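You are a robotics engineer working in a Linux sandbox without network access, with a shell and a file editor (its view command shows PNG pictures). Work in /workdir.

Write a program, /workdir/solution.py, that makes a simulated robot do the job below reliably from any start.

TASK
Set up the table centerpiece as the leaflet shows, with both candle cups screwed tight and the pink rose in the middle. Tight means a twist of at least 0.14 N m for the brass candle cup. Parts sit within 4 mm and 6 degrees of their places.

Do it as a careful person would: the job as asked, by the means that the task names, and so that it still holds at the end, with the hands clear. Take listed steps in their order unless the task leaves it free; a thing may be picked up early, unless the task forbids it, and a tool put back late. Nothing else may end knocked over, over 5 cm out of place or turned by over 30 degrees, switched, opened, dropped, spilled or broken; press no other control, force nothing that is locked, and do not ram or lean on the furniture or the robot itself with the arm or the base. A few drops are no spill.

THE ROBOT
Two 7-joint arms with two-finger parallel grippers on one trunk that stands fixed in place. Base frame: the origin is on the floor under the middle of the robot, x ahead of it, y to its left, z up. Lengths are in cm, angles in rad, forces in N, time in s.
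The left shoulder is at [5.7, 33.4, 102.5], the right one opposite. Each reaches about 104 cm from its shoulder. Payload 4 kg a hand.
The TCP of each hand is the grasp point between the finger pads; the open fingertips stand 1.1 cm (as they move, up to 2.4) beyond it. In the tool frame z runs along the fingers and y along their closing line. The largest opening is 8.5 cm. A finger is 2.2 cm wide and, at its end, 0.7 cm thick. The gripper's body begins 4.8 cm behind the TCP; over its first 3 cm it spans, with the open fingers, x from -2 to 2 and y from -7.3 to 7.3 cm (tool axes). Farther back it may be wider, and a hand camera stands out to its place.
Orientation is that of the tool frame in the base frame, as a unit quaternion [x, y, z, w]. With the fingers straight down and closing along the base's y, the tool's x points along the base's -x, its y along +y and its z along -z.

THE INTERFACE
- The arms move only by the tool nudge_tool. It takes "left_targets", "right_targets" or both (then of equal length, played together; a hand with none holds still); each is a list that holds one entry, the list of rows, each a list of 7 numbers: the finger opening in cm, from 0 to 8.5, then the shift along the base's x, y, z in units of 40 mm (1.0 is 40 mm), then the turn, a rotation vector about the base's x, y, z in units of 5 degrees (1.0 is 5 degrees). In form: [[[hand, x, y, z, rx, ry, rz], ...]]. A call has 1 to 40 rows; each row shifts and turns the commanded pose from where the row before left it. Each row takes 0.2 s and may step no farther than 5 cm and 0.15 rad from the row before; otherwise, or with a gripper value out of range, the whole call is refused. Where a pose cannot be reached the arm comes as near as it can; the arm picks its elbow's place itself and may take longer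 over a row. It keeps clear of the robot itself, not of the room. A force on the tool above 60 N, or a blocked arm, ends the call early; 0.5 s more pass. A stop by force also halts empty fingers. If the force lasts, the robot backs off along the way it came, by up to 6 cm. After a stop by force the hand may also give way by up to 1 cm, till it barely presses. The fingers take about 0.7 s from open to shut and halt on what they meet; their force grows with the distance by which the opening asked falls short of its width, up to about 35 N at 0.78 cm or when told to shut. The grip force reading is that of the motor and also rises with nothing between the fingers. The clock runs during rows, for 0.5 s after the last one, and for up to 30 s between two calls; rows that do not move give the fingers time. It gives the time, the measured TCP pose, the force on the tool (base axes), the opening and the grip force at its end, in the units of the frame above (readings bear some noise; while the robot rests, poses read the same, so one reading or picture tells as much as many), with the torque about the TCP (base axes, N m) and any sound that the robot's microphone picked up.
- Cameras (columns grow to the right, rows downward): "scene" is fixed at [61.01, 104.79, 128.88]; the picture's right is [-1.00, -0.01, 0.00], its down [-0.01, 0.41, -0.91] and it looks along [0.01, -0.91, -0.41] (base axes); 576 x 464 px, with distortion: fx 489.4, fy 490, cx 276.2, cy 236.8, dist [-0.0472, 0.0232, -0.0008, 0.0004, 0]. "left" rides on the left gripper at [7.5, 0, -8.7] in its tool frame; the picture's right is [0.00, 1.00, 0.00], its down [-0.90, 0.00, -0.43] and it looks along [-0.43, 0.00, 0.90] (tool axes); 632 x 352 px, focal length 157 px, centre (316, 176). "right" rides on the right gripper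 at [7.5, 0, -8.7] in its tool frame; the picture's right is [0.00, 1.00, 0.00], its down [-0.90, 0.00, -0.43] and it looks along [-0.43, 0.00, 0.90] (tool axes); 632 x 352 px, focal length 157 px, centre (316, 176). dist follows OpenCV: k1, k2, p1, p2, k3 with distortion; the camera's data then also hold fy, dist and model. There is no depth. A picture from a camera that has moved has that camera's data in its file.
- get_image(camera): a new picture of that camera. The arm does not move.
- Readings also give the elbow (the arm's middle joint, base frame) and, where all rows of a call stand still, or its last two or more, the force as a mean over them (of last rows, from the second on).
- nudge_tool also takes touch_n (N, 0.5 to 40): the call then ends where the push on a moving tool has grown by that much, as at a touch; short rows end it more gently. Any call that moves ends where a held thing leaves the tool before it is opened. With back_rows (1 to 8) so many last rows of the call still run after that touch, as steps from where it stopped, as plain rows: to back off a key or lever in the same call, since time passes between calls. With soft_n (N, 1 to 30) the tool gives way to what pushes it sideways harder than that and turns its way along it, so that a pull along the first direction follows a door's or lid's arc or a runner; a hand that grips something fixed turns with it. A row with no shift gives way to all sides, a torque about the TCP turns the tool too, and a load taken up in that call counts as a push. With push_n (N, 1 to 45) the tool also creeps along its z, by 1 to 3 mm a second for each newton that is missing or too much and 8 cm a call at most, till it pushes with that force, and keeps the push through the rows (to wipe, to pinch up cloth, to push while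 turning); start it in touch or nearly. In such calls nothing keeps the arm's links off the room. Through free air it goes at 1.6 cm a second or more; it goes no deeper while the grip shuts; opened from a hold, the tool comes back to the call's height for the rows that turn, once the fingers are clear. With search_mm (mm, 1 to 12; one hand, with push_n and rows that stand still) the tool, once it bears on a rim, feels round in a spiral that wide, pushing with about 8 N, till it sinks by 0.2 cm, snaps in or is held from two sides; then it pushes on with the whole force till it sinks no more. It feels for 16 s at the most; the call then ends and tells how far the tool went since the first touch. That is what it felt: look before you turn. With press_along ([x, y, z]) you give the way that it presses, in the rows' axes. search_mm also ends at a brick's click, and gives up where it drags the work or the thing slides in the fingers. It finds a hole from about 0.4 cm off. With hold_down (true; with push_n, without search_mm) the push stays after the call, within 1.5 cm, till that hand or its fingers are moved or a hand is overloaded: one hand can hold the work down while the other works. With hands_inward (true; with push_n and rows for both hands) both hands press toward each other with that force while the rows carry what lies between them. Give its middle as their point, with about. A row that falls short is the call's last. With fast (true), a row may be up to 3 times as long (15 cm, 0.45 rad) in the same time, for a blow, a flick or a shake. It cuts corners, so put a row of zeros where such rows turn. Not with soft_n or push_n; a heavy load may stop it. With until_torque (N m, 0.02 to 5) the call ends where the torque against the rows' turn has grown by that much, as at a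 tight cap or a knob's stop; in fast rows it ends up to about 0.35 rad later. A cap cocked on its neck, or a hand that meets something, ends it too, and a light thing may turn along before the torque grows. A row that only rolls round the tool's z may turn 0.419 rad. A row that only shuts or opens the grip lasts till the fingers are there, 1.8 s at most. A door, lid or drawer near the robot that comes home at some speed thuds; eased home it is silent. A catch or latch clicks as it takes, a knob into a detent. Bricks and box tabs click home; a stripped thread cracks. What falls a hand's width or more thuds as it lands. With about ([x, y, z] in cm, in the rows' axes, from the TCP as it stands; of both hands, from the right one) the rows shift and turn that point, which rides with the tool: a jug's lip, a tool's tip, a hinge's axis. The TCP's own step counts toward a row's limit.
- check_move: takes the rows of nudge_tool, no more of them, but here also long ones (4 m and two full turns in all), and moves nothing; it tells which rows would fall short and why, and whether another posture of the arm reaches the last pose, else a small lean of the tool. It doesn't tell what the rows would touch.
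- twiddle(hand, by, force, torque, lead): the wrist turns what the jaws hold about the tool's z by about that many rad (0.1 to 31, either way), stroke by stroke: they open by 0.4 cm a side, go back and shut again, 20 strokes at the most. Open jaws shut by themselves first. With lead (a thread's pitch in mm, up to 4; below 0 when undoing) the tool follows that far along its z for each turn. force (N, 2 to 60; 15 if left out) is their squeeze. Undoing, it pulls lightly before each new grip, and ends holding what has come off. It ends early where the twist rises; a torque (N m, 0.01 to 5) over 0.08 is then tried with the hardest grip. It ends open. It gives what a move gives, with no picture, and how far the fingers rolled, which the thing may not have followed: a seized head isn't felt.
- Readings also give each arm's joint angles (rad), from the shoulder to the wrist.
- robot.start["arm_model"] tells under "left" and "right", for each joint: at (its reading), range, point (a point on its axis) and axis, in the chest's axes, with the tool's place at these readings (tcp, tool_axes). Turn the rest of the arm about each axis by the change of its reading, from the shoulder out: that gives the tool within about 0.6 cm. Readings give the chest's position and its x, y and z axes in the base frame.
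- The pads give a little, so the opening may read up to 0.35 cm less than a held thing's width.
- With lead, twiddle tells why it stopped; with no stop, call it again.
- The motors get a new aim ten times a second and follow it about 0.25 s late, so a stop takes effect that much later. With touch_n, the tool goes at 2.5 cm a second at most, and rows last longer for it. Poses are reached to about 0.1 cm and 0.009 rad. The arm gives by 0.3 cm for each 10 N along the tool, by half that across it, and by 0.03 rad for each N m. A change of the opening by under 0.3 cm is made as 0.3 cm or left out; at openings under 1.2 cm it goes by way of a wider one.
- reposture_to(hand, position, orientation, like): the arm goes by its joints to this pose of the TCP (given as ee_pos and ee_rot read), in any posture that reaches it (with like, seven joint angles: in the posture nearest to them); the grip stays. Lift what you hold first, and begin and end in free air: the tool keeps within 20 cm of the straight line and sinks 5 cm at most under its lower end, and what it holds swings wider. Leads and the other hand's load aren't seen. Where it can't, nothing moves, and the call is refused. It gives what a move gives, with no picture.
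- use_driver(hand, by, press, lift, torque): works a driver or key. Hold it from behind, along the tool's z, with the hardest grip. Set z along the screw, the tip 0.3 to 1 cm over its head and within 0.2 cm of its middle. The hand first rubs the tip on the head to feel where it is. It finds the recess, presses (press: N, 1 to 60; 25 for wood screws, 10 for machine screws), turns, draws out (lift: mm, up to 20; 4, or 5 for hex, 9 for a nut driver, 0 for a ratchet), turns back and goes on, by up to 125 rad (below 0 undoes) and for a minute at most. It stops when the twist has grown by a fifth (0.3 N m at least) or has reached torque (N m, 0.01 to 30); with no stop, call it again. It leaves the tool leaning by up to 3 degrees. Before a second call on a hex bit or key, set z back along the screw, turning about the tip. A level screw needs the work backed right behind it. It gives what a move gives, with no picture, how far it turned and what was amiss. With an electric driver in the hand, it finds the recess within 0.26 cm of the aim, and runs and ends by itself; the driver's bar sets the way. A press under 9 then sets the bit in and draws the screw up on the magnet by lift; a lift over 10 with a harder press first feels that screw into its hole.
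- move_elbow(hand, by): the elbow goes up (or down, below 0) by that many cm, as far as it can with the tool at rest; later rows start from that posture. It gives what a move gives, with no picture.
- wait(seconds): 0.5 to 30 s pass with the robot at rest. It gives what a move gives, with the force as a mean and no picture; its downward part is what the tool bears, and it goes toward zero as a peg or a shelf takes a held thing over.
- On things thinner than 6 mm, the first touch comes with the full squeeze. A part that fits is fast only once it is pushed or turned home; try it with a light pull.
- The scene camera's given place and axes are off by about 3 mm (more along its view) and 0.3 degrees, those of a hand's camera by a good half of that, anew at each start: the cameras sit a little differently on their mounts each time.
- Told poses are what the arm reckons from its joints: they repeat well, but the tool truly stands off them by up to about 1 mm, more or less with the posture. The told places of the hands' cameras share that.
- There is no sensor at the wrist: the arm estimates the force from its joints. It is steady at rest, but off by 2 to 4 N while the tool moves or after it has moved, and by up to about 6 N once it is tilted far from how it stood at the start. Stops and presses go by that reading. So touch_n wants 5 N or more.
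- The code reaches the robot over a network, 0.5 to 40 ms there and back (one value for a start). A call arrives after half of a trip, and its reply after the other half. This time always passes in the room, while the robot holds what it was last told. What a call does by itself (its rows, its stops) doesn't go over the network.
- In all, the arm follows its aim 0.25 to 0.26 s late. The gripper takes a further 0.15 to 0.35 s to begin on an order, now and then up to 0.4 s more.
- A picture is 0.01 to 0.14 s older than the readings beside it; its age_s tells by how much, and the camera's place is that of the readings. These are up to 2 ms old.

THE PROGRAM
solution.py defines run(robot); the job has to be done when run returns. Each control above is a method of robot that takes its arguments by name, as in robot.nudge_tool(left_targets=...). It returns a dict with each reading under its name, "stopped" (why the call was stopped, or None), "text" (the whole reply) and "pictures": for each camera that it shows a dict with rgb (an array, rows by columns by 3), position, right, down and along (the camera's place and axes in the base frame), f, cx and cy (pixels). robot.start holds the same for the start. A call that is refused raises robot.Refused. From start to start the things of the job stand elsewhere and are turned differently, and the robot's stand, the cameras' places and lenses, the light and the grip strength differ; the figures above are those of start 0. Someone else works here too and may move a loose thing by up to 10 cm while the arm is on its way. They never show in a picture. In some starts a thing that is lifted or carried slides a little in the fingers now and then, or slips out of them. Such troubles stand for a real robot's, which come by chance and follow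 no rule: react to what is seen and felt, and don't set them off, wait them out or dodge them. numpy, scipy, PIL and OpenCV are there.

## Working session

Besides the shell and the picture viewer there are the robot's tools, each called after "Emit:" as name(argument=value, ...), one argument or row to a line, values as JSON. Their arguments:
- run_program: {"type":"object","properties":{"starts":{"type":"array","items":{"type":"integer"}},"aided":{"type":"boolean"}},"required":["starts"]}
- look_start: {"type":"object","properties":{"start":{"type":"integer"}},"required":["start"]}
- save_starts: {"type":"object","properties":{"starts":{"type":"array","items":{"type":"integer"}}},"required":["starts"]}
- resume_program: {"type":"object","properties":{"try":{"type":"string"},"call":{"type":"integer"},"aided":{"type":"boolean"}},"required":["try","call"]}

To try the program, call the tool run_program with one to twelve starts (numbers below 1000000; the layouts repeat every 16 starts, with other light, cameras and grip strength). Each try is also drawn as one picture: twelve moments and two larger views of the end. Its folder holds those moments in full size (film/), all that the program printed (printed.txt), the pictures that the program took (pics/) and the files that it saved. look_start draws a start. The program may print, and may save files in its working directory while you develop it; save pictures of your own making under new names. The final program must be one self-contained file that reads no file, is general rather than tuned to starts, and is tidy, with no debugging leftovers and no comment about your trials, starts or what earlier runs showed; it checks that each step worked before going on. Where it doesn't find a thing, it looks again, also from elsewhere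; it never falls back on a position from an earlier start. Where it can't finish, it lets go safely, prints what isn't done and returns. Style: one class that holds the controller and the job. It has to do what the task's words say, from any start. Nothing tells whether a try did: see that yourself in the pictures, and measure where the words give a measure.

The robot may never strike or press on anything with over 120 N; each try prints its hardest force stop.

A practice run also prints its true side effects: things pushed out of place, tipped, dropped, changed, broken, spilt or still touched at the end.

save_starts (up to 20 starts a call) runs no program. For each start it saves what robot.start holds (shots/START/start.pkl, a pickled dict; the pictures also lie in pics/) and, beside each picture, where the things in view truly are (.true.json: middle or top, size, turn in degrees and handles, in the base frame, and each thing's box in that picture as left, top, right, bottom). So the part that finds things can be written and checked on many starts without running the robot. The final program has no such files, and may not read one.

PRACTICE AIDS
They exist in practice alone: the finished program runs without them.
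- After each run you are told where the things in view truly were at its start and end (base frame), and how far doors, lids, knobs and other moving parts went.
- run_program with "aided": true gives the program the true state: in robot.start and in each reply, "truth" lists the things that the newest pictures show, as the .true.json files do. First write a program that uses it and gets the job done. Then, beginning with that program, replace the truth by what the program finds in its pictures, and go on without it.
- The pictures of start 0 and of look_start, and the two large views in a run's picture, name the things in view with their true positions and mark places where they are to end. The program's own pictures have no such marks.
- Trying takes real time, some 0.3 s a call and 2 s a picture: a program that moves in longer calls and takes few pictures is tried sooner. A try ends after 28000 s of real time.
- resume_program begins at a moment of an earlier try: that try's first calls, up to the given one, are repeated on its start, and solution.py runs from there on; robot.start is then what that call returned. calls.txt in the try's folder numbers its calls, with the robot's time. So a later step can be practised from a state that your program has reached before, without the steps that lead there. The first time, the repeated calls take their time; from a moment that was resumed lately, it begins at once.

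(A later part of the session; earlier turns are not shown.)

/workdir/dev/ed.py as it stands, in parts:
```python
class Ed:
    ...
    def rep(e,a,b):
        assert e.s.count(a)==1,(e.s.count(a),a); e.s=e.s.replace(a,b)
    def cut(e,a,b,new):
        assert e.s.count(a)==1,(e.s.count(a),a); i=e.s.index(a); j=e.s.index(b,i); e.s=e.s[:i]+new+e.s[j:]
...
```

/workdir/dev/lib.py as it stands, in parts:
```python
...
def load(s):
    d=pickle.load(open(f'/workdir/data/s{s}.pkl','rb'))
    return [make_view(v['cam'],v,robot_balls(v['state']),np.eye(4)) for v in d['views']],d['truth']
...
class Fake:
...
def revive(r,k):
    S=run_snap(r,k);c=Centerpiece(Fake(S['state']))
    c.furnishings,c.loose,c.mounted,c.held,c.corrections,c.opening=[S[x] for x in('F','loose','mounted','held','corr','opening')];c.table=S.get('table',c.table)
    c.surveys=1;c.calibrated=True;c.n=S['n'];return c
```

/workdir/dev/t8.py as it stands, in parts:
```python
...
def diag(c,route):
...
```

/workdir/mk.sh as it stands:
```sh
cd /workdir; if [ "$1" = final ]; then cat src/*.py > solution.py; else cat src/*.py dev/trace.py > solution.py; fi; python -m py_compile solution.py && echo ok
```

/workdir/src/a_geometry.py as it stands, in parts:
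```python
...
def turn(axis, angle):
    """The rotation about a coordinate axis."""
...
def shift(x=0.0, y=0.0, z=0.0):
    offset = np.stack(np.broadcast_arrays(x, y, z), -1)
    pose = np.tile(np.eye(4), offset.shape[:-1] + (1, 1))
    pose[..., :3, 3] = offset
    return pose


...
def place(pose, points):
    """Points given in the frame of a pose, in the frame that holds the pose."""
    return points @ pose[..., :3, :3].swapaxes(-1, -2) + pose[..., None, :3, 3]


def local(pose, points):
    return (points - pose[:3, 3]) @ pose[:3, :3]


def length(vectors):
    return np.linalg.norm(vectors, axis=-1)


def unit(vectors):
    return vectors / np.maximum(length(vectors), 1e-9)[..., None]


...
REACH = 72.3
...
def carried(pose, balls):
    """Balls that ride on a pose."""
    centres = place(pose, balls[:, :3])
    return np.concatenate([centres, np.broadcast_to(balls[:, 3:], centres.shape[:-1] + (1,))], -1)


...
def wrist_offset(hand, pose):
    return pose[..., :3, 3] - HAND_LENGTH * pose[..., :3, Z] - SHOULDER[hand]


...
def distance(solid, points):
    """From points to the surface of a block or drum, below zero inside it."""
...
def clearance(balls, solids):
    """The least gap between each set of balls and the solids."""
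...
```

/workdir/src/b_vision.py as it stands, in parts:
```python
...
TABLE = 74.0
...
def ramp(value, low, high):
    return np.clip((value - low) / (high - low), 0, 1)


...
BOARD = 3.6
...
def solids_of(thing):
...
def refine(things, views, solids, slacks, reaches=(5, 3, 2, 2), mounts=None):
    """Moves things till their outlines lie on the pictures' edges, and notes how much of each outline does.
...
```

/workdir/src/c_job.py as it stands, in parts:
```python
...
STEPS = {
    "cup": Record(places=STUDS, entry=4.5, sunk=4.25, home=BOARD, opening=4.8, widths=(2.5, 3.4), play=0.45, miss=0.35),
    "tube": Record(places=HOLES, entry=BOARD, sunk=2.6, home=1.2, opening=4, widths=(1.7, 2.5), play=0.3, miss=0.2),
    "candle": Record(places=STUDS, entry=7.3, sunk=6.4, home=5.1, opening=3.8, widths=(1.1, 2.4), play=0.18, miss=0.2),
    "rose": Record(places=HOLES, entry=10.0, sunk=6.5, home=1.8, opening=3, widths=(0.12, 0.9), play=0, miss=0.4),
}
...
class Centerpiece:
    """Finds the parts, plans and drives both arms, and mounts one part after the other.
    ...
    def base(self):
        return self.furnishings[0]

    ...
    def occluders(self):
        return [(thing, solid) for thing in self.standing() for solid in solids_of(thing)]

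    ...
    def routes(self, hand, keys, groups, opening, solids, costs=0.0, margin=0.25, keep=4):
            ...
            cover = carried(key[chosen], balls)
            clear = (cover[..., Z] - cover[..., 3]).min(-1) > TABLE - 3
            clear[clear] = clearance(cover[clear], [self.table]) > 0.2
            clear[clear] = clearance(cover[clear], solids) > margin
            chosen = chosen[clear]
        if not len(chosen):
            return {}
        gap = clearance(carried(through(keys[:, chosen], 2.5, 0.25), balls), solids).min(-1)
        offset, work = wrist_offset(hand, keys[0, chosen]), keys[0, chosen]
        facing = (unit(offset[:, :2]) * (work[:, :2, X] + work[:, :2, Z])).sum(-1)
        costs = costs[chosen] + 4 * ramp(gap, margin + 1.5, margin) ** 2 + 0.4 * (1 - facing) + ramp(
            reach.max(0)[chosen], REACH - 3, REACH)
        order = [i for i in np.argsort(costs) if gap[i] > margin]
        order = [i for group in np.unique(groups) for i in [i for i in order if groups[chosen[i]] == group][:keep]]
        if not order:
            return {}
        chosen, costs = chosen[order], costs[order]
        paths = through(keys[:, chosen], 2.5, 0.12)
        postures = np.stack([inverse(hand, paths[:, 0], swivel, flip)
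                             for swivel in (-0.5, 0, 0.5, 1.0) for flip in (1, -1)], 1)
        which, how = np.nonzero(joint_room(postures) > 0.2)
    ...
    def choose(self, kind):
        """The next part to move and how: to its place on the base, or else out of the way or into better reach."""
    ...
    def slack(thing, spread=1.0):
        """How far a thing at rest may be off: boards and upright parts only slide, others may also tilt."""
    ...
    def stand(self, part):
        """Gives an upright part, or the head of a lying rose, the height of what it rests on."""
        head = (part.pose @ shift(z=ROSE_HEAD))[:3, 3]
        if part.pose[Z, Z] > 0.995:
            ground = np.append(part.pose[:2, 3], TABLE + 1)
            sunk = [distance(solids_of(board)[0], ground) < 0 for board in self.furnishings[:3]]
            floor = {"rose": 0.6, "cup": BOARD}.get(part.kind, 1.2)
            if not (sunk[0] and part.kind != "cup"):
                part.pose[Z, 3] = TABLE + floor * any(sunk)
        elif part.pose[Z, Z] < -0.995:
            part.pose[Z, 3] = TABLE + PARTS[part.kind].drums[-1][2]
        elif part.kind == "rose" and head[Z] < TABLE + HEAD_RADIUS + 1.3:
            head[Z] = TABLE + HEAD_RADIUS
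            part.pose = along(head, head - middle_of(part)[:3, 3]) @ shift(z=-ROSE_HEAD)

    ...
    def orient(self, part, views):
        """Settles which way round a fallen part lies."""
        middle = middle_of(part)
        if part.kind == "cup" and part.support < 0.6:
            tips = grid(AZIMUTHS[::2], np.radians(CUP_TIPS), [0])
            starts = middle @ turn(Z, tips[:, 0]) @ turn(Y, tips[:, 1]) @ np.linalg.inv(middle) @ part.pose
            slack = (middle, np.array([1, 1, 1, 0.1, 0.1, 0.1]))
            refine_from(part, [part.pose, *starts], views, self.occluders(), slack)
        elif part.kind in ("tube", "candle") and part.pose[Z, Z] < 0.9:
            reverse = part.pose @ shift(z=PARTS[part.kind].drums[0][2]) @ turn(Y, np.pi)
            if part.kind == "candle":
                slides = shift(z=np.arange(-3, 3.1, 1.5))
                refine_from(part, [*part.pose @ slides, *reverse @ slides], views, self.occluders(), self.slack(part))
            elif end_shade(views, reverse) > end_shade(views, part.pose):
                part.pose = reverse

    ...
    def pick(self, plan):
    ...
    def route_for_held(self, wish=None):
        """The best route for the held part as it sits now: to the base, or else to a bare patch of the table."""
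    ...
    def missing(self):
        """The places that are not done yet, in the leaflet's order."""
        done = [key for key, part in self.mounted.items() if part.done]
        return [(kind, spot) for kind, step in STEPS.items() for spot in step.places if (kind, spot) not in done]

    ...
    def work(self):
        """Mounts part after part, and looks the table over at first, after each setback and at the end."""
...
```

```bash
cd /workdir && cat dev/trace.py dev/lib.py dev/t17.py dev/t7.py dev/t8.py dev/lg.sh dev/fin.py dev/mkres.py dev/par.sh
```

```text
# ================= development tracer (not part of the final program)
import pickle as _pk, time as _tm, traceback as _tb, functools as _ft
np.set_printoptions(precision=2, suppress=True, linewidth=200)
_NAMES={'cup':'cup','tube':'tube','candle':'taper','rose':'silk','base':'base','rack':'holder','leaflet':'leaf'}
_MID={'cup':1.85,'tube':4.4,'candle':7.5,'rose':8.8,'base':2.25,'rack':1.8,'leaflet':13.25}
_log=open('log.txt','w',buffering=1)
_G=Record(c=None,truth=None,n=0,calls=0,depth=0)
def L(*a):
    print('%6.1f #%d'%(_G.c.state['time'] if _G.c else 0,_G.calls),' '*_G.depth,*a,file=_log)
def _err(t):
    T=[u for u in (_G.truth or []) if _NAMES[t.kind] in u['name']]
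    c=place(t.pose,np.array([[0,0,_MID[t.kind]]]))[0]
    tilt=np.degrees(np.arccos(np.clip(t.pose[2,2],-1,1)))
    s='%s@%s t%.1f'%(t.kind,c,tilt)
    if T:
        u=min(T,key=lambda u:length(c-u['centre']))
        a=tilt-u.get('tilt',0) if t.kind in PARTS else (np.degrees(np.arctan2(t.pose[1,0],t.pose[0,0]))-u['yaw']+45)%90-45
        s+=' ERR%s %.1f'%(c-u['centre'],a)
    return s+' sup%.2f'%getattr(t,'support',-1)
class _Robot:
    def __init__(s,r): s.r=r; s.start=r.start; s.Refused=r.Refused
    def __getattr__(s,name):
        def f(**k):
            try: out=getattr(s.r,name)(**k)
            except s.Refused as e: L('REFUSED',name,str(e)[:80]); raise
            _G.calls+=1
            if out.get('truth') and name=='get_image':
                new={u['name']+str(np.round(u['centre'],-1)):u for u in out['truth']}
                _G.truth=(_G.truth if _G.stamp==_G.c.state['time'] and _G.truth else [])+list(out['truth']); _G.stamp=_G.c.state['time']
            if name=='get_image':
                _G.n+=1
                pic=out['pictures'][k['camera']]
                _G.pics.append(dict(pic,cam=k['camera'],state={a:b for a,b in _G.c.state.items() if a not in('pictures','text','truth')},truth=out.get('truth'),n=_G.n))
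                L('pic',_G.n,k['camera'])
            else:
                h=k.get('hand') or ('left' if 'left_targets' in k else 'right' if 'right_targets' in k else None)
                if h:
                    ex={a:b for a,b in k.items() if a in('touch_n','until_torque','push_n','search_mm','soft_n')}
                    rows=len(k[h+'_targets'][0]) if h+'_targets' in k else name
                    print('%6.1f #%d'%(out['time'],_G.calls),' '*_G.depth,'.',h[0],rows,ex or '',np.array(out[h+'_ee_pos']),'w%.2f'%out[h+'_width'],'F',np.array(out[h+'_ft_force']).round(1),'T',np.array(out[h+'_ft_torque']),(out['stopped'] or '')[:60],out.get('sound') or '',file=_log)
            return out
        return f
_G.stamp=None;_G.pics=[]
def _wrap(name,after=None,before=None):
    f=getattr(Centerpiece,name)
    @_ft.wraps(f)
    def g(self,*a,**k):
        L('>',name,before(self,*a,**k) if before else ''); _G.depth+=1; t=_tm.process_time()
        try: r=f(self,*a,**k)
        except Exception as e:
            _G.depth-=1; L('!',name,repr(e),after(self,None,*a,**k) if after and name in('sight','gauge') and (name=='sight' or self.held) else ''); raise
        _G.depth-=1
        if after: L('<',name,after(self,r,*a,**k),'cpu%.1f'%(_tm.process_time()-t))
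        return r
    setattr(Centerpiece,name,g)
def _way(w): return 'h%.1f t%.0f'%(place(w,np.array([[0,0,1.4]]))[0,2],np.degrees(np.arccos(np.clip(-w[2,2],-1,1))))
def _snap(self):
    _pk.dump(dict(F=self.furnishings,loose=self.loose,mounted=self.mounted,held=self.held,corr=self.corrections,table=self.table,n=_G.n,opening=self.opening,
        state={a:b for a,b in self.state.items() if a not in('pictures','text','truth')}),open('snap%04d.pkl'%_G.calls,'wb'))
    return ''
_wrap('survey',lambda s,r,*a,**k:str(r)+_snap(s)+''.join('\n        '+_err(t)+(' P' if getattr(t,'pink',0) else '')+' sc%.2f'%getattr(t,'score',0) for t in s.standing()))
_wrap('choose',lambda s,r,k:'%s %s -> %s %s c%.1f arc%.0f'%(r.pick.hand,_err(r.part),r.set.spot,_way(r.way.tool),r.cost,np.degrees(r.way.arc)),lambda s,k:k+_snap(s))
_wrap('sight',lambda s,r,p,*a,**k:_err(p),lambda s,*a,**k:_snap(s))
_rf=refine_from
def refine_from(thing,*a):
    _rf(thing,*a); _G.fit=Record(kind=thing.kind,pose=thing.pose,support=thing.support)
_wrap('sits',lambda s,r,kd,sp,*a,**k:str(r)+' '+_err(_G.fit)+(' RESET' if (kd,sp) not in s.mounted else ''),lambda s,*a,**k:_snap(s))
_wrap('gauge',lambda s,r,*a,**k:str(r)+' '+_err(s.held.part)+' '+_way(np.linalg.inv(s.held.hold))+' | seen '+_err(Record(kind=s.held.part.kind,pose=s.held.part.seen))+' | '+_err(s.base),lambda s,*a,**k:_snap(s))
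_wrap('watch',lambda s,r,*a,**k:r)
_wrap('route_for_held',lambda s,r,*a,**k:'%s c%.1f arc%.0f'%(r.spot,r.cost,np.degrees(r.arc)))
_wrap('screw',lambda s,r,h,c,a:'turns %.2f'%c.turns)
for _n in('pick','mount','put_aside','let_go','tighten','give_up'): _wrap(_n)
MOST_SETBACKS=7
def run(robot):
    _G.c=c=Centerpiece(_Robot(robot))
    try: c.work()
    except Exception: print(_tb.format_exc()[-900:])
    finally:
        _pk.dump(_G.pics,open('views.pkl','wb'))
        print('t=%.0f calls=%d'%(c.state['time'],_G.calls))
import pickle,time,glob,sys,os
import numpy as np
np.set_printoptions(precision=2,suppress=True,linewidth=170)
SRC=''.join(open(f).read() for f in sorted(glob.glob('/workdir/src/*.py')))
open('/tmp/sol_%d.py'%os.getpid(),'w').write(SRC)
exec(compile(SRC,'/tmp/sol_%d.py'%os.getpid(),'exec'))
def robot_balls(st): return np.concatenate([arm_balls(h,np.array(st[h+'_joint angles']),hand_balls(st[h+'_width'])) for h in HANDS])
def load(s):
    d=pickle.load(open(f'/workdir/data/s{s}.pkl','rb'))
    return [make_view(v['cam'],v,robot_balls(v['state']),np.eye(4)) for v in d['views']],d['truth']
def u8(c): return (np.clip(c*185,0,255)[...,::-1]).astype(np.uint8).copy()
def sheet(ims,cols,out='/workdir/v/a.png'):
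    H=max(i.shape[0] for i in ims);W=max(i.shape[1] for i in ims)
    ims=[cv2.copyMakeBorder(i,0,H-i.shape[0],0,W-i.shape[1],0) for i in ims]
    while len(ims)%cols: ims.append(0*ims[0])
    cv2.imwrite(out,np.vstack([np.hstack(ims[i:i+cols]) for i in range(0,len(ims),cols)]))
def run_dir(n): return glob.glob('/workdir/runs/%s*'%n)[0]
def run_pics(n): return {p['n']:p for p in pickle.load(open(run_dir(n)+'/views.pkl','rb'))}
def run_snap(n,k=None):
    fs=sorted(glob.glob(run_dir(n)+'/snap*.pkl'))
    if k is not None: fs=[f for f in fs if int(f[-8:-4])<=k]
    return pickle.load(open(fs[-1],'rb'))
def pview(p,corr=None): return make_view(p['cam'],p,robot_balls(p['state']),np.eye(4) if corr is None else corr[p['cam']])
def overlay(v,things,centre,half=12,size=400,solids=(),reach=3):
    c=project(v,np.array([centre]))[0];d=local(v.pose,np.array([centre]))[0,2];r=half*v.lens[0,0]/d;k=size/(2*r)
    M=np.array([[k,0,size/2-k*c[0]],[0,k,size/2-k*c[1]]]);im=cv2.warpAffine(u8(v.colour),M,(size,size),flags=cv2.INTER_CUBIC)
    P=lambda q:tuple(np.round((M@np.r_[q,1])*8).astype(int))
    for t in things:
        for col,pts,n in contour(v,t):
            for q in project(v,pts): cv2.circle(im,P(q),4,(255,128,0),-1,cv2.LINE_AA,3)
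        e=edges(v,t,list(solids),reach)
        for row,q in zip(e,project(v,e[:,:3])):
            cv2.circle(im,P(q),8,(0,255,0),-1,cv2.LINE_AA,3)
            if row[6]>.2: cv2.circle(im,P(q+row[3:5]*row[5]),8,(0,0,255),-1,cv2.LINE_AA,3)
    return im
class Fake:
    Refused=KeyError
    def __init__(s,st): s.start=st
def revive(r,k):
    S=run_snap(r,k);c=Centerpiece(Fake(S['state']))
    c.furnishings,c.loose,c.mounted,c.held,c.corrections,c.opening=[S[x] for x in('F','loose','mounted','held','corr','opening')];c.table=S.get('table',c.table)
    c.surveys=1;c.calibrated=True;c.n=S['n'];return c
# replays surveys: of the saved tours (numbers) or of runs (run:call), against the truth
from lib import *
import re
NM={'cup':'cup','tube':'tube','candle':'taper','rose':'silk','base':'base','rack':'holder'};MID={'cup':1.85,'tube':4.4,'candle':7.5,'rose':8.8,'base':2.25,'rack':1.8}
def setup(a):
    if ':' not in a:
        st=pickle.load(open(f'/workdir/shots/{a}/start.pkl','rb'));c=Centerpiece(Fake(st));V,T=load(int(a));V=V[1:]
    else:
        r,k=a.split(':');k=int(k);P=run_pics(r);S=run_snap(r,k);ns=[S['n']]
        while ns[-1]>1 and P[ns[-1]-1]['cam']!='scene' and P[ns[-1]-1]['state']['time']!=P.get(ns[-1]-2,{'state':{'time':-1}})['state']['time']: ns.append(ns[-1]-1)
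        first=ns[-1]==1
        if first: c=Centerpiece(Fake(S['state']))
        else: c=revive(r,k)
        V=[pview(P[n],c.corrections) for n in ns[::-1]];T=[u for n in ns for u in P[n]['truth'] or []]
    c.tour=lambda:V
    return c,V,T
def err(t,T):
    m=place(t.pose,np.array([[0,0,MID[t.kind]]]))[0];u=min([u for u in T if NM[t.kind] in u['name']],key=lambda u:length(m-u['centre']))
    return m-u['centre'],np.degrees(np.arccos(np.clip(t.pose[2,2],-1,1)))-u['tilt'],u
if __name__=='__main__':
  for a in sys.argv[1:]:
    c,V,T=setup(a);t0=time.time();ok=c.survey();out=[]
    for t in c.furnishings[:3]+c.loose:
        e,dt,u=err(t,T)
        if length(e)>.3 or abs(dt)>2 or t.support<.5 or (u['tilt']>10 and t.kind!='rose'): out.append('%s%s t%d e%s %.1f sc%.2f su%.2f'%(t.kind,u['centre'],u['tilt'],e,dt,t.score,t.support))
    k=c.table.pose@shift(-60,-60,0)
    print(a,ok,'%.0fs'%(time.time()-t0),'corner',k[:2,3],'%.0f'%np.degrees(np.arctan2(k[1,0],k[0,0])),' | '.join(out),flush=True)
    if ':' not in a: pickle.dump((c.furnishings,c.loose,c.table),open(f'/workdir/data/fit{a}.pkl','wb'))
# offline planning test on the fitted layouts
from lib import *
class Fake:
    Refused=KeyError
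    def __init__(s,st): s.start=st
for s in map(int,sys.argv[1:]):
    st=pickle.load(open(f'/workdir/shots/{s}/start.pkl','rb'));c=Centerpiece(Fake(st))
    F,A,C=pickle.load(open(f'/workdir/data/fit{s}.pkl','rb'));V,T=load(s);V=V[1:]
    c.furnishings,c.loose=F,A
    for p in A: p.pink=p.kind=='rose' and seen_share(V,'pink',head_points(p.pose))>.25
    floor = np.array([[*ROOM[0, :2], TABLE], [*ROOM[1, :2], TABLE + CELL]])
    c.bare = vote(V, "grey", floor, [solids_of(b)[0] for b in F[:3]]);c.bare.share = ndimage.minimum_filter(ndimage.median_filter(c.bare.share, (5, 5, 1)), (9, 9, 1))
    out=[];t0=time.time()
    for _ in range(14):
        if not c.missing(): break
        try: p=c.choose(c.missing()[0][0])
        except RuntimeError as e: out.append('FAIL '+str(e));break
        w=p.way.tool;h=place(w,np.array([[0,0,1.4]]))[0,2]
        out.append('%s%s%s %s h%.0f t%.0f%s c%.1f'%(p.part.kind[:3],'P'*bool(p.part.pink),'*ASIDE' if p.set.spot is None else '%+.0f'%p.set.spot,p.pick.hand[0],h,np.degrees(np.arccos(-w[2,2])),'' if w[0,0]+w[2,0]>0 else 'd',p.cost))
        p.part.pose=p.set.target;p.part.done=True
        if p.set.spot is not None: c.loose=[x for x in c.loose if x is not p.part];c.mounted[p.part.kind,p.set.spot]=p.part
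    print(s,'%.0fs'%(time.time()-t0),' | '.join(out),flush=True)
from lib import *
def diag(c,route):
    hand=route.hand;solids=c.obstacles()+arm_solids(OTHER[hand],c.joints(OTHER[hand]))
    here,goal=c.tcp(hand),route.path[0]
    print('joints',c.joints(hand),'goal',route.track[0],here[:3,3],here[:3,2],goal[:3,3],goal[:3,2])
    def why(track,path):
        fr=forward(hand,track);links=link_balls(fr);room=joint_room(track)
        gaps=[clearance(links,[s]).min() for s in solids]
        return 'err%.1f gap%.1f(%d/%d) tab%.1f jump%.2f room%.2f/%.2f'%(length(fr[7][:,:3,3]-path[:,:3,3]).max(),min(gaps),np.argmin(gaps),len(solids),(links[...,2]-links[...,3]).min()-TABLE,np.abs(np.diff(track,axis=0)).max(),room.min(),room[0])
    def tool(path):
        cover=carried(path,c.tool_balls(hand));g=np.array([clearance(cover,[s]) for s in solids]);return 'toolgap %.1f(%d) ends %.1f %.1f'%(g.min(),g.min(1).argmin(),g[:,0].min(),g[:,-1].min())
    for level in max(here[Z,3],goal[Z,3])+np.array([0,4,8,13,19,26]):
        path=through([here,raised(hand,here,level),raised(hand,goal,level),goal]);tr=follow(hand,c.joints(hand),path)
        print(' straight',round(level),c.passable(path,c.tool_balls(hand),solids,2.5),tool(path),why(tr,path))
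    for level in max(here[Z,3],goal[Z,3],TABLE+28)+np.array([0,5,10,16]):
        up,down=through([here,raised(hand,here,level)]),through([goal,raised(hand,goal,level)])
        rise,descent=follow(hand,c.joints(hand),up),follow(hand,route.track[0],down)
        swing=np.linspace(rise[-1],descent[-1],40);path=forward(hand,swing)[7];full=np.concatenate([up,path,down[::-1]])
        print(' swing',round(level),c.passable(full,c.tool_balls(hand),solids,3.5),tool(full),'|',why(rise,up),'|',why(swing,path),'|',why(descent,down))
if __name__=='__main__':
    c=revive('027_start0',532);diag(c,c.hovering('right',REST['right']))
    c=revive('027_start5',587);p=c.choose('rose');diag(c,p.pick)
# lg.sh run from to [all] : compact log between robot times
f=$(ls -d /workdir/runs/$1*|head -1)/log.txt
awk -v a=$2 -v b=$3 '{ if ($2 ~ /^#/) t=$1; if (t>=a && t<=b) print }' $f | grep -v ' pic ' | if [ "$4" = all ]; then grep -v ' > \(sight\|gauge\|twist\|sits\|watch\|route_for\)'; else grep -v ' \. [lr] \| > \|^        [a-z]*@'; fi | sed 's/  */ /g; s/\[ /[/g; s/ \]/]/g; s/ cpu[0-9.]*//' | cut -c1-230
# final truth tilts, and the program's own lean estimates
import pickle,glob,sys,re
for d in sorted(glob.glob('/workdir/runs/%s_*'%sys.argv[1])):
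    P=pickle.load(open(d+'/views.pkl','rb'));T={}
    for p in P[-16:]:
        for u in p.get('truth') or []: T[u['name'],tuple(round(x) for x in u['centre'])]=u
    log=open(d+'/log.txt').read()
    print(d[-11:],[(k[0][:5],u['tilt']) for k,u in T.items() if u['tilt']>0],'sets',len(re.findall(r'> mount',log)),'aside',len(re.findall('> put_aside',log)), 'leans',' '.join('%s/%.0f'%(a,float(a)-float(b)) for a,b in re.findall(r'< sits \w+ rose@\[[^]]*\] t([\d.]+) ERR\[[^]]*\] (-?[\d.]+)',log)))
# mkres.py run call script [trace]: solution.py = src + the state of that run at that call + script
import sys,glob,base64,pickle
r,k,script=sys.argv[1],int(sys.argv[2]),sys.argv[3]
f=[f for f in sorted(glob.glob('/workdir/runs/%s/snap*.pkl'%r)) if int(f[-8:-4])<=k][-1];print(f)
src=''.join(open(f).read() for f in sorted(glob.glob('/workdir/src/*.py')))
if len(sys.argv)>4: src+=open('/workdir/dev/trace.py').read()
src+='''
import pickle,base64
def revived(robot):
    S=pickle.loads(base64.b64decode(%r));c=Centerpiece(robot)
    c.furnishings,c.loose,c.mounted,c.held,c.corrections,c.opening=[S[x] for x in('F','loose','mounted','held','corr','opening')]
    c.table=S.get('table');c.surveys=1;c.calibrated=True;return c
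'''%base64.b64encode(pickle.dumps({a:b for a,b in pickle.load(open(f,'rb')).items() if a!='bare'}))
open('/workdir/solution.py','w').write(src+open(script).read())
cd /workdir/dev; (OMP_NUM_THREADS=1 OPENBLAS_NUM_THREADS=1 python $1 0 1 2 3 4 5 6 7 > /tmp/o1 2>&1 & OMP_NUM_THREADS=1 OPENBLAS_NUM_THREADS=1 python $1 8 9 10 11 12 13 14 15 > /tmp/o2 2>&1; wait); cat /tmp/o1 /tmp/o2
```

```bash
cd /workdir/dev && cat > t7.py <<'EOF'
# offline planning test on the fitted layouts
from lib import *
for s in map(int,sys.argv[1:]):
    st=pickle.load(open(f'/workdir/shots/{s}/start.pkl','rb'));c=Centerpiece(Fake(st))
    c.furnishings,c.loose,c.table=pickle.load(open(f'/workdir/data/fit{s}.pkl','rb'))
    out=[];t0=time.time()
    for _ in range(14):
        if not c.missing(): break
        try: p=c.choose(c.missing()[0][0])
        except RuntimeError as e: out.append('FAIL '+str(e));break
        w=p.way.tool;h=place(w,np.array([[0,0,1.4]]))[0,2]
        out.append('%s%s%s %s h%.0f t%.0f c%.0f'%(p.part.kind[:3],'P'*bool(p.part.pink),'*ASIDE' if p.set.spot is None else '%+.0f'%p.set.spot,p.pick.hand[0],h,np.degrees(np.arccos(-w[2,2])),p.cost))
        p.part.pose=p.set.target;p.part.done=True
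        if p.set.spot is not None: c.loose=[x for x in c.loose if x is not p.part];c.mounted[p.part.kind,p.set.spot]=p.part
    print(s,'%.0fs'%(time.time()-t0),'|'.join(out),flush=True)
EOF
sh par.sh t7.py; ls ../runs | tail -20
```

```text
0 21s cup+16 l h3 t28 c1|cup-16 l h3 t15 c1|tub+7 l h7 t45 c1|tub+0 l h7 t30 c0|tub-7 l h7 t15 c-0|can+16 l h8 t60 c1|can-16 l h8 t60 c1|ros+7 r h12 t84 c2|ros-7 l h12 t84 c2|rosP+0 l h12 t72 c2
1 23s cup+16 l h3 t28 c2|cup-16 l h3 t15 c1|tub+7 l h7 t62 c1|tub+0 r h7 t30 c0|tub-7 l h7 t15 c-0|can+16 l h8 t60 c0|can-16 l h9 t45 c2|ros+7 l h12 t84 c2|ros-7 l h12 t84 c1|rosP+0 l h12 t94 c2
2 19s cup+16 l h3 t15 c1|ros*ASIDE l h9 t72 c7|cup-16 l h3 t15 c1|tub+7 l h7 t45 c1|tub+0 l h7 t15 c-0|tub-7 l h7 t15 c-0|can+16 l h9 t45 c0|can-16 l h8 t60 c1|ros+7 l h12 t84 c3|ros-7 l h12 t84 c2|rosP+0 l h12 t84 c3
3 23s cup+16 l h3 t15 c1|cup-16 r h3 t0 c0|tub+7 l h7 t30 c0|tub+0 l h7 t15 c-0|tub-7 l h7 t15 c-0|can+16 l h9 t45 c1|can-16 l h8 t74 c1|rosP+0 r h9 t84 c9|ros+7 l h12 t84 c1|ros-7 r h12 t84 c2
4 21s cup+16 l h3 t48 c4|cup-16 l h3 t0 c0|tub+7 l h7 t15 c0|tub+0 l h7 t15 c-0|tub-7 l h7 t15 c-0|can+16 l h11 t28 c1|can-16 l h8 t60 c1|rosP+0 r h12 t84 c1|ros+7 l h12 t84 c2|ros-7 l h12 t84 c3
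5 23s cup+16 l h3 t15 c1|cup-16 l h3 t0 c0|tub+7 l h7 t62 c1|tub+0 l h7 t15 c-0|tub-7 l h7 t15 c-0|can+16 r h8 t60 c1|can-16 l h8 t60 c1|ros+7 r h12 t84 c2|ros-7 l h12 t84 c2|rosP+0 l h12 t84 c2
6 19s cup+16 r h3 t0 c0|cup-16 l h3 t15 c1|tub-7 l h7 t45 c0|tub+0 l h7 t15 c-0|tub+7 l h7 t15 c-0|can-16 l h8 t60 c-0|can+16 l h8 t74 c2|ros-7 r h11 t84 c2|ros+7 r h12 t84 c2|rosP+0 r h12 t84 c4
7 21s cup-16 r h3 t0 c1|cup+16 l h3 t0 c0|tub+0 l h7 t45 c5|tub+7 l h7 t15 c-0|tub-7 l h7 t15 c-0|can+16 l h11 t28 c1|can-16 l h8 t60 c1|ros+7 r h12 t72 c2|rosP+0 r h12 t72 c2|ros-7 r h12 t72 c3
8 23s cup-16 l h3 t15 c1|cup+16 r h3 t0 c0|tub-7 l h7 t30 c0|tub+0 l h7 t30 c0|tub+7 l h7 t15 c-0|can-16 l h9 t45 c1|can+16 l h8 t60 c1|rosP+0 r h12 t84 c2|ros-7 l h12 t84 c2|ros+7 l h12 t84 c4
9 22s cup+16 l h3 t28 c3|ros*ASIDE r h13 t72 c7|cup-16 l h3 t0 c0|tub+7 l h7 t15 c-0|tub+0 l h7 t15 c-0|tub-7 l h7 t15 c-0|can+16 l h11 t82 c2|can-16 r h11 t28 c1|ros+7 l h12 t84 c2|ros-7 r h12 t84 c1|rosP+0 l h12 t84 c1
10 17s cup-16 l h3 t15 c3|cup+16 l h3 t28 c2|tub-7 l h7 t45 c2|tub+0 l h7 t30 c0|tub+7 l h7 t15 c-0|can-16 l h11 t28 c1|can+16 l h9 t45 c1|ros-7 r h9 t84 c10|ros+7 l h10 t94 c6|rosP+0 l h12 t94 c2
11 24s cup+16 l h3 t40 c3|cup-16 r h3 t0 c1|tub+7 l h7 t15 c-0|tub+0 l h7 t15 c-0|tub-7 l h7 t15 c-0|can+16 l h8 t60 c1|can-16 l h9 t45 c1|rosP+0 r h12 t84 c3|ros+7 l h12 t84 c1|ros-7 r h12 t84 c1
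12 20s cup-16 r h3 t0 c0|cup+16 l h3 t15 c2|tub+7 l h7 t30 c0|tub+0 l h7 t15 c-0|tub-7 r h7 t15 c-0|can+16 l h9 t45 c0|can-16 l h9 t45 c1|rosP+0 r h12 t84 c6|ros+7 l h12 t84 c4|ros-7 l h12 t84 c4
13 25s cup-16 l h3 t15 c1|cup+16 r h3 t0 c0|tub-7 l h7 t45 c1|tub+0 l h7 t15 c-0|tub+7 l h7 t15 c-0|can-16 l h9 t45 c1|can+16 l h9 t45 c0|ros-7 r h13 t84 c5|rosP+0 r h13 t84 c2|ros+7 r h12 t72 c3
14 21s cup+16 l h3 t15 c2|cup-16 l h3 t15 c1|tub+7 l h7 t30 c0|tub+0 l h7 t30 c0|tub-7 l h7 t15 c-0|can+16 l h8 t60 c1|can-16 l h8 t74 c1|ros+7 l h12 t84 c2|ros-7 l h12 t84 c1|rosP+0 l h12 t94 c1
15 20s cup-16 l h3 t15 c2|cup+16 r h3 t0 c0|tub-7 l h7 t30 c0|tub+0 l h7 t30 c0|tub+7 l h7 t15 c-0|can-16 r h9 t45 c2|can+16 l h9 t45 c1|ros-7 r h12 t84 c4|ros+7 l h12 t84 c1|rosP+0 l h12 t84 c3
027_start4
027_start5
027_start7
028_start1
029_start1
030_start1
031_start10
031_start11
031_start12
031_start13
031_start14
031_start15
031_start3
031_start6
031_start8
031_start9
032_start6
033_start6
034_start6
035_start10
```

```bash
cd /workdir/dev && grep -n "< survey" ../runs/031_start9/log.txt ../runs/031_start10/log.txt ../runs/031_start15/log.txt | cut -c1-100; sh lg.sh 031_start10 380 470 | head -40
```

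```text
../runs/031_start9/log.txt:32:  57.8 #43  < survey True
../runs/031_start9/log.txt:386: 542.4 #306  < survey True
../runs/031_start9/log.txt:886:1002.5 #648  < survey True
../runs/031_start9/log.txt:1043:1143.6 #769  < survey True
../runs/031_start9/log.txt:1232:1313.1 #909  < survey True
../runs/031_start10/log.txt:37:  63.9 #48  < survey True
../runs/031_start10/log.txt:175: 215.3 #155  < survey False
../runs/031_start10/log.txt:219: 272.5 #197  < survey False
../runs/031_start10/log.txt:381: 420.6 #326  < survey True
../runs/031_start10/log.txt:431: 485.3 #370  < survey True
../runs/031_start10/log.txt:573: 622.1 #486  < survey True
../runs/031_start10/log.txt:1369:1498.3 #1052  < survey True
../runs/031_start15/log.txt:40:  65.5 #51  < survey True
../runs/031_start15/log.txt:680: 793.2 #499  < survey True
../runs/031_start15/log.txt:742: 859.5 #546  < survey True
../runs/031_start15/log.txt:799: 921.3 #588  < survey True
../runs/031_start15/log.txt:859: 986.5 #633  < survey True
 420.6 #326 < survey True
 420.6 #326 < route_for_held -15.5 c8.6 arc30
 431.5 #327 ! mount RuntimeError('the left arm has no clear way') 
```

```bash
cd /workdir/dev && python t17.py 031_start10:155 031_start10:326 031_start9:306 031_start9:648 031_start15:499 2>&1 | cut -c1-500; sh lg.sh 031_start10 130 500 | cut -c1-200
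```

```text
031_start10:155 True 13s corner [21.29  3.5 ] -45 cup[77.7, 23.5, 79.8] t48 e[ 0.07 -0.1  -0.04] 0.2 sc0.74 su0.64 | rose[60.9, -8.5, 75.2] t84 e[ 0.04 -0.33  0.02] 0.1 sc0.85 su0.86
031_start10:326 True 10s corner [21.29  3.5 ] -45 rose[47.6, -1.2, 82.8] t180 e[-0.01 -0.15 -0.01] -179.5 sc0.82 su0.45 | rose[60.9, -8.5, 75.2] t84 e[ 0.03 -0.32  0.02] 0.1 sc0.81 su0.87
031_start9:306 True 9s corner [28.29  3.5 ] -45 tube[60.1, 31.3, 75.1] t90 e[-0.01  0.04 -0.02] -0.8 sc0.85 su0.92
031_start9:648 True 7s corner [28.29  3.5 ] -45 rose[75.8, 16.9, 84.6] t7 e[-0.24  0.09  3.46] -5.3 sc0.50 su0.46
031_start15:499 True 8s corner [24.79 -0.  ] -45 
 130.7 #97 < gauge False cup@[75.45 23.09 81.58] t0.2 ERR[0.05 0.29 -0.22] -1.8 sup0.71 h3.0 t13 | seen cup@[75.48 23.12 81.58] t0.5 ERR[0.08 0.32 -0.22] -1.5 sup-1.00 | base@[64.31 11.95 76.25] t0.0 
 145.3 #103 ! screw RuntimeError('the left arm fell short') 
 151.1 #107 ! mount RuntimeError('the left arm fell short') 
 215.3 #155 < sits False cup@[75.49 22.82 79.57] t1.2 ERR[-2.21 -0.68 -0.23] -46.8 sup0.07
 215.3 #155 < survey False
 272.5 #197 < survey False
 272.5 #197 < choose left cup@[64.45 39.5 75.85] t0.0 ERR[0.05 0. 0.05] 0.0 sup0.84 -> 15.5 h2.8 t15 c0.8 arc120
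 285.3 #200 < sight cup@[64.49 39.42 75.85] t0.0 ERR[0.09 -0.08 0.05] 0.0 sup0.88
 286.8 #203 < sight cup@[64.46 39.44 75.85] t0.0 ERR[0.06 -0.06 0.05] 0.0 sup0.91
 295.2 #208 < route_for_held 15.5 c0.4 arc120
 313.0 #217 < watch True
 313.0 #220 < gauge False cup@[75.37 22.92 86.83] t0.2 ERR[-0.03 0.02 0.13] 0.2 sup0.54 h2.8 t15 | seen cup@[75.31 22.87 86.83] t4.1 ERR[-0.09 -0.03 0.13] 4.1 sup-1.00 | base@[64.4 11.88 76.23] t0.0 E
 316.6 #225 < gauge False cup@[75.4 22.48 83.21] t0.5 ERR[0.1 -0.02 0.11] -2.5 sup0.51 h2.7 t15 | seen cup@[75.42 22.48 83.21] t3.7 ERR[0.12 -0.02 0.11] 0.7 sup-1.00 | base@[64.4 11.88 76.23] t0.0 ERR
 321.6 #232 < gauge False cup@[75.47 22.47 82.96] t0.3 ERR[0.07 -0.03 0.06] -2.7 sup0.46 h2.7 t15 | seen cup@[75.46 22.45 82.95] t4.2 ERR[0.06 -0.05 0.05] 1.2 sup-1.00 | base@[64.4 11.88 76.23] t0.0 E
 326.6 #239 < gauge False cup@[75.49 22.25 82.9] t0.2 ERR[0.09 -0.05 0.1] -1.8 sup0.55 h2.7 t15 | seen cup@[75.5 22.24 82.9] t0.6 ERR[0.1 -0.06 0.1] -1.4 sup-1.00 | base@[64.4 11.88 76.23] t0.0 ERR[0.
 331.5 #246 < gauge False cup@[75.35 22.04 82.85] t0.5 ERR[0.05 -0.06 0.15] -1.5 sup0.49 h2.5 t15 | seen cup@[75.28 22.01 82.84] t4.5 ERR[-0.02 -0.09 0.14] 2.5 sup-1.00 | base@[64.4 11.88 76.23] t0.0 
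 336.8 #253 < gauge False cup@[75.45 21.92 82.79] t0.3 ERR[0.05 0.02 0.19] -2.7 sup0.49 h2.6 t15 | seen cup@[75.33 21.84 82.78] t3.4 ERR[-0.07 -0.06 0.18] 0.4 sup-1.00 | base@[64.4 11.88 76.23] t0.0 E
 341.6 #260 < gauge False cup@[75.46 21.56 82.77] t0.2 ERR[0.06 -0.04 0.27] -4.8 sup0.50 h2.4 t15 | seen cup@[75.39 21.51 82.76] t3.4 ERR[-0.01 -0.09 0.26] -1.6 sup-1.00 | base@[64.4 11.88 76.23] t0.0
 346.7 #267 < gauge False cup@[75.35 21.61 82.72] t0.5 ERR[0.05 0.01 0.32] -6.5 sup0.61 h2.4 t15 | seen cup@[75.28 21.56 82.72] t2.7 ERR[-0.02 -0.04 0.32] -4.3 sup-1.00 | base@[64.4 11.88 76.23] t0.0 
 351.5 #274 < gauge False cup@[75.38 21.59 82.52] t0.1 ERR[0.08 -0.01 0.12] -6.9 sup0.54 h2.6 t15 | seen cup@[75.33 21.52 82.52] t1.0 ERR[0.03 -0.08 0.12] -6.0 sup-1.00 | base@[64.4 11.88 76.23] t0.0 
 356.7 #278 ! mount RuntimeError('the cup does not go into its place') 
 420.6 #326 < survey True
 420.6 #326 < route_for_held -15.5 c8.6 arc30
 431.5 #327 ! mount RuntimeError('the left arm has no clear way') 
 485.3 #370 < survey True
 485.3 #370 < route_for_held -15.5 c0.6 arc30
```

```bash
cd /workdir/dev && grep -A16 "< survey" ../runs/031_start10/log.txt | grep -E "survey|rose" | cut -c1-140; cat t9.py; python - <<'EOF'
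import json,glob
for s in range(16):
    f=glob.glob(f'/workdir/shots/{s}/pics/*scene*.true.json')
    T=json.load(open(f[0]))
    T=T if isinstance(T,list) else T.get('things',T)
    print(s,[(u['name'][:6],u.get('tilt')) for u in T if u.get('tilt',0)>3])
EOF
```

```text
  63.9 #48  < survey True
        rose@[47.6  -1.36 82.78] t179.9 ERR[-0.   -0.16 -0.02] -0.1 sup0.79 sc0.86
        rose@[60.96 -8.75 75.21] t84.2 ERR[ 0.06 -0.25  0.01] 0.2 sup0.82 P sc0.78
        rose@[29.54  0.87 74.83] t81.4 ERR[ 0.04 -0.13  0.03] 0.4 sup0.73 sc0.60 cpu7.5
 215.3 #155  < survey False
        rose@[60.97 -8.72 75.22] t84.0 ERR[ 0.07 -0.22  0.02] -0.0 sup0.84 P sc0.85
        rose@[47.62 -1.34 82.76] t180.0 ERR[ 0.02 -0.14 -0.04] -0.0 sup0.75 sc0.81
        rose@[29.75  1.1  74.87] t81.7 ERR[0.25 0.1  0.07] 0.7 sup0.71 sc0.63 cpu8.6
 215.3 #155  > survey 
 272.5 #197  < survey False
        rose@[47.58 -1.32 82.76] t180.0 ERR[-0.02 -0.12 -0.04] -0.0 sup0.81 sc0.86
        rose@[60.91 -8.8  75.23] t84.4 ERR[ 0.01 -0.3   0.03] 0.4 sup0.82 P sc0.79
        rose@[29.55  0.93 74.84] t81.5 ERR[ 0.05 -0.07  0.04] 0.5 sup0.78 sc0.56 cpu8.1
 420.6 #326  < survey True
        rose@[47.6  -1.35 82.8 ] t0.4 ERR[ 0.   -0.15 -0.  ] -179.6 sup0.44 sc0.82
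        rose@[60.95 -8.74 75.19] t84.1 ERR[ 0.05 -0.24 -0.01] 0.1 sup0.84 P sc0.80
        rose@[29.58  0.92 74.84] t81.4 ERR[ 0.08 -0.08  0.04] 0.4 sup0.70 sc0.55 cpu8.3
 485.3 #370  < survey True
        rose@[60.96 -8.59 75.21] t84.0 ERR[ 0.06 -0.09  0.01] 0.0 sup0.82 P sc0.83
        rose@[47.6  -1.33 82.77] t179.9 ERR[-0.   -0.13 -0.03] -0.1 sup0.78 sc0.82
        rose@[29.64  1.   74.87] t81.6 ERR[0.14 0.   0.07] 0.6 sup0.73 sc0.61 cpu9.0
 622.1 #486  < survey True
        rose@[47.56 -1.34 82.76] t179.9 ERR[-0.04 -0.14 -0.04] -0.1 sup0.78 sc0.84
        rose@[60.91 -8.69 75.22] t84.1 ERR[ 0.01 -0.19  0.02] 0.1 sup0.82 P sc0.83
        rose@[29.55  0.96 74.86] t81.5 ERR[ 0.05 -0.04  0.06] 0.5 sup0.69 sc0.49 cpu8.6
1498.3 #1052  < survey True
        rose@[69.47 16.95 84.6 ] t0.0 ERR[-0.23 -0.45  0.  ] -4.0 sup0.62 sc0.49
        rose@[59.41  7.21 84.6 ] t0.0 ERR[-0.39  0.11  0.  ] -4.0 sup0.67 sc0.84
        rose@[64.44 12.08 84.6 ] t0.0 ERR[ 0.34 -0.52  0.  ] -4.0 sup0.70 P sc0.83 cpu7.9
from lib import *
r,k=sys.argv[1],int(sys.argv[2]);c=revive(r,k);P=run_pics(r);ctr=np.array(eval(sys.argv[3]));N=int(sys.argv[4]) if len(sys.argv)>4 else 14
t=min(c.standing()+([c.held.part] if c.held else []),key=lambda t:length(place(t.pose,np.array([[0,0,{'rose':8.8,'tube':4.4,'candle':7.5}.get(t.kind,1.8)]]))[0]-ctr))
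ims=[]
for n in range(c.n-N+1,c.n+1):
    v=pview(P[n],c.corrections)
    if in_picture(v,project(v,ctr[None]),-30)[0] and local(v.pose,ctr[None])[0,2]>2:
        ims.append(overlay(v,[t],ctr,half=11,size=310,solids=[s for o,s in c.occluders() if o is not t]))
sheet(ims,5)
0 [('white ', 84), ('pink s', 84)]
1 [('white ', 84), ('pink s', 88)]
2 [('white ', 83), ('pink s', 84), ('white ', 71)]
3 [('white ', 84), ('pink s', 84), ('white ', 84)]
4 [('white ', 84), ('pink s', 84)]
5 [('white ', 84), ('pink s', 84)]
6 [('white ', 83), ('pink s', 84), ('white ', 84)]
7 [('pink s', 84), ('white ', 84)]
8 [('pink s', 84)]
9 [('pink s', 84), ('white ', 71)]
10 [('white ', 81), ('pink s', 84), ('white ', 180)]
11 [('white ', 84), ('pink s', 84)]
12 [('pink s', 79)]
13 [('white ', 83), ('pink s', 82)]
14 [('white ', 84), ('pink s', 84)]
15 [('white ', 75)]
```

```bash
cd /workdir/dev && cat ed.py && python - <<'EOF'
from ed import *
with Ed('src/c_job.py') as e:
    e.cut('''        if part.pose[Z, Z] > 0.995:
            ground = np.append''','''        elif part.pose[Z, Z] < -0.995:''','''        if part.pose[Z, Z] > 0.995:
            step, ground = STEPS[part.kind], np.append(part.pose[:2, 3], TABLE + 1)
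            sunk = [distance(solids_of(board)[0], ground) < 0 for board in self.furnishings[:3]]
            seated = any(length(local(self.base.pose, ground)[:2] - [spot, 0]) < 1.3 for spot in step.places)
            in_rack = {"rose": 0.6, "cup": BOARD}.get(part.kind, 1.2)
            part.pose[Z, 3] = TABLE + (step.home if seated else BOARD if sunk[0] else in_rack * any(sunk))
''')
    e.rep('''        elif part.kind in ("tube", "candle") and part.pose[Z, Z] < 0.9:''','''        elif part.kind == "rose" and part.support < 0.6:
            other = Record(kind="rose", pose=middle @ turn(Y, np.pi) @ np.linalg.inv(middle) @ part.pose)
            self.stand(other)
            refine([other], views, self.occluders(), [self.slack(other)], (4, 3, 2, 2))
            if other.matched > part.matched and other.support > part.support:
                part.pose, part.support = other.pose, other.support
        elif part.kind in ("tube", "candle") and part.pose[Z, Z] < 0.9:''')
EOF
grep -n "def stand(" -A18 ../src/c_job.py; python t17.py 031_start10:326 031_start9:648 2>&1 | cut -c1-500
python - <<'EOF'
from t8 import *
c=revive('031_start10',326);r=c.route_for_held();print(r.spot,r.cost,r.arc);diag(c,r)
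EOF
```

```text
class Ed:
    def __init__(e,p): e.p='/workdir/'+p; e.s=open(e.p).read()
    def rep(e,a,b):
        assert e.s.count(a)==1,(e.s.count(a),a); e.s=e.s.replace(a,b)
    def cut(e,a,b,new):
        assert e.s.count(a)==1,(e.s.count(a),a); i=e.s.index(a); j=e.s.index(b,i); e.s=e.s[:i]+new+e.s[j:]
    def __enter__(e): return e
    def __exit__(e,t,*a):
        if t is None: open(e.p,'w').write(e.s)
496:    def stand(self, part):
497-        """Gives an upright part, or the head of a lying rose, the height of what it rests on."""
498-        head = (part.pose @ shift(z=ROSE_HEAD))[:3, 3]
499-        if part.pose[Z, Z] > 0.995:
500-            step, ground = STEPS[part.kind], np.append(part.pose[:2, 3], TABLE + 1)
501-            sunk = [distance(solids_of(board)[0], ground) < 0 for board in self.furnishings[:3]]
502-            seated = any(length(local(self.base.pose, ground)[:2] - [spot, 0]) < 1.3 for spot in step.places)
503-            in_rack = {"rose": 0.6, "cup": BOARD}.get(part.kind, 1.2)
504-            part.pose[Z, 3] = TABLE + (step.home if seated else BOARD if sunk[0] else in_rack * any(sunk))
505-        elif part.pose[Z, Z] < -0.995:
506-            part.pose[Z, 3] = TABLE + PARTS[part.kind].drums[-1][2]
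507-        elif part.kind == "rose" and head[Z] < TABLE + HEAD_RADIUS + 1.3:
508-            head[Z] = TABLE + HEAD_RADIUS
509-            part.pose = along(head, head - middle_of(part)[:3, 3]) @ shift(z=-ROSE_HEAD)
510-
511-    def find_boards(self, views):
512-        """Finds the furnishings; of a board's known place and a new one, that which fits the edges better wins."""
513-        found = find_furnishings(views)
514-        if self.furnishings:
031_start10:326 True 10s corner [21.29  3.5 ] -45 rose[60.9, -8.5, 75.2] t84 e[ 0.03 -0.32  0.01] 0.1 sc0.81 su0.87
031_start9:648 True 7s corner [28.29  3.5 ] -45 
-15.5 7.440060171361056 0.5235987755982988
joints [-0.94  0.04 -0.42  1.59 -0.1   1.28  0.44] goal [ 0.39  1.04 -0.57  0.81 -2.73 -1.64 -0.33] [ 41.87  49.95 112.98] [ 0.26  0.02 -0.97] [53.76  0.75 88.88] [-0.23  0.12 -0.97]
 straight 113 False toolgap 0.9(17) ends 42.1 2.0 err0.0 gap14.6(0/27) tab34.2 jump0.16 room-0.37/0.76
 straight 117 False toolgap 0.8(17) ends 42.1 2.0 err0.0 gap14.5(0/27) tab34.1 jump0.15 room-0.38/0.76
 straight 121 False toolgap 0.7(17) ends 42.1 2.0 err0.0 gap14.4(0/27) tab34.1 jump0.14 room-0.39/0.76
 straight 126 False toolgap 0.6(17) ends 42.1 2.0 err0.0 gap14.4(0/27) tab34.2 jump0.13 room-0.39/0.76
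 straight 132 False toolgap 0.5(17) ends 42.1 2.0 err0.0 gap14.3(0/27) tab34.4 jump0.12 room-0.52/0.76
 straight 139 False toolgap 0.4(17) ends 42.1 2.0 err0.0 gap12.7(0/27) tab34.7 jump0.18 room-0.73/0.76
 swing 113 False toolgap 0.9(17) ends 42.1 2.0 | err0.0 gap17.0(0/27) tab44.2 jump0.00 room0.76/0.76 | err0.0 gap14.9(0/27) tab37.3 jump0.09 room-0.16/0.76 | err0.0 gap14.9(0/27) tab33.8 jump0.08 room-0.16/0.32
 swing 118 False toolgap 0.7(17) ends 42.1 2.0 | err0.0 gap17.0(0/27) tab44.2 jump0.06 room0.60/0.76 | err0.0 gap14.8(0/27) tab38.6 jump0.10 room-0.25/0.60 | err0.0 gap14.8(0/27) tab33.8 jump0.08 room-0.25/0.32
 swing 123 False toolgap 0.6(17) ends 42.1 2.0 | err0.0 gap17.0(0/27) tab44.2 jump0.07 room0.44/0.76 | err0.0 gap14.7(0/27) tab39.8 jump0.10 room-0.34/0.44 | err0.0 gap14.7(0/27) tab33.8 jump0.08 room-0.34/0.32
 swing 129 False toolgap 0.5(17) ends 42.1 2.0 | err0.0 gap17.0(0/27) tab44.1 jump0.09 room0.23/0.76 | err0.0 gap14.7(0/27) tab41.2 jump0.11 room-0.46/0.23 | err0.0 gap14.7(0/27) tab33.8 jump0.09 room-0.46/0.32
```

```bash
cd /workdir/dev && python - <<'EOF'
from ed import *
with Ed('src/c_job.py') as e:
    e.rep('''        offset, work = wrist_offset(hand, keys[0, chosen]), keys[0, chosen]
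        facing = (unit(offset[:, :2]) * (work[:, :2, X] + work[:, :2, Z])).sum(-1)
        costs = costs[chosen] + 4 * ramp(gap, margin + 1.5, margin) ** 2 + 0.4 * (1 - facing) + ramp(
            reach.max(0)[chosen], REACH - 3, REACH)
''','''        first = keys[0, chosen]
        overhead = clearance(carried(shift(z=np.arange(3, 16, 3))[:, None] @ first, balls), solids).min(0)
        facing = (unit(wrist_offset(hand, first)[:, :2]) * (first[:, :2, X] + first[:, :2, Z])).sum(-1)
        costs = (costs[chosen] + 4 * ramp(gap, margin + 1.5, margin) ** 2 + 4 * ramp(overhead, 2.5, 1)
                 + 0.4 * (1 - facing) + ramp(reach.max(0)[chosen], REACH - 3, REACH))
''')
EOF
cd .. && sh mk.sh
```

```text
ok
```

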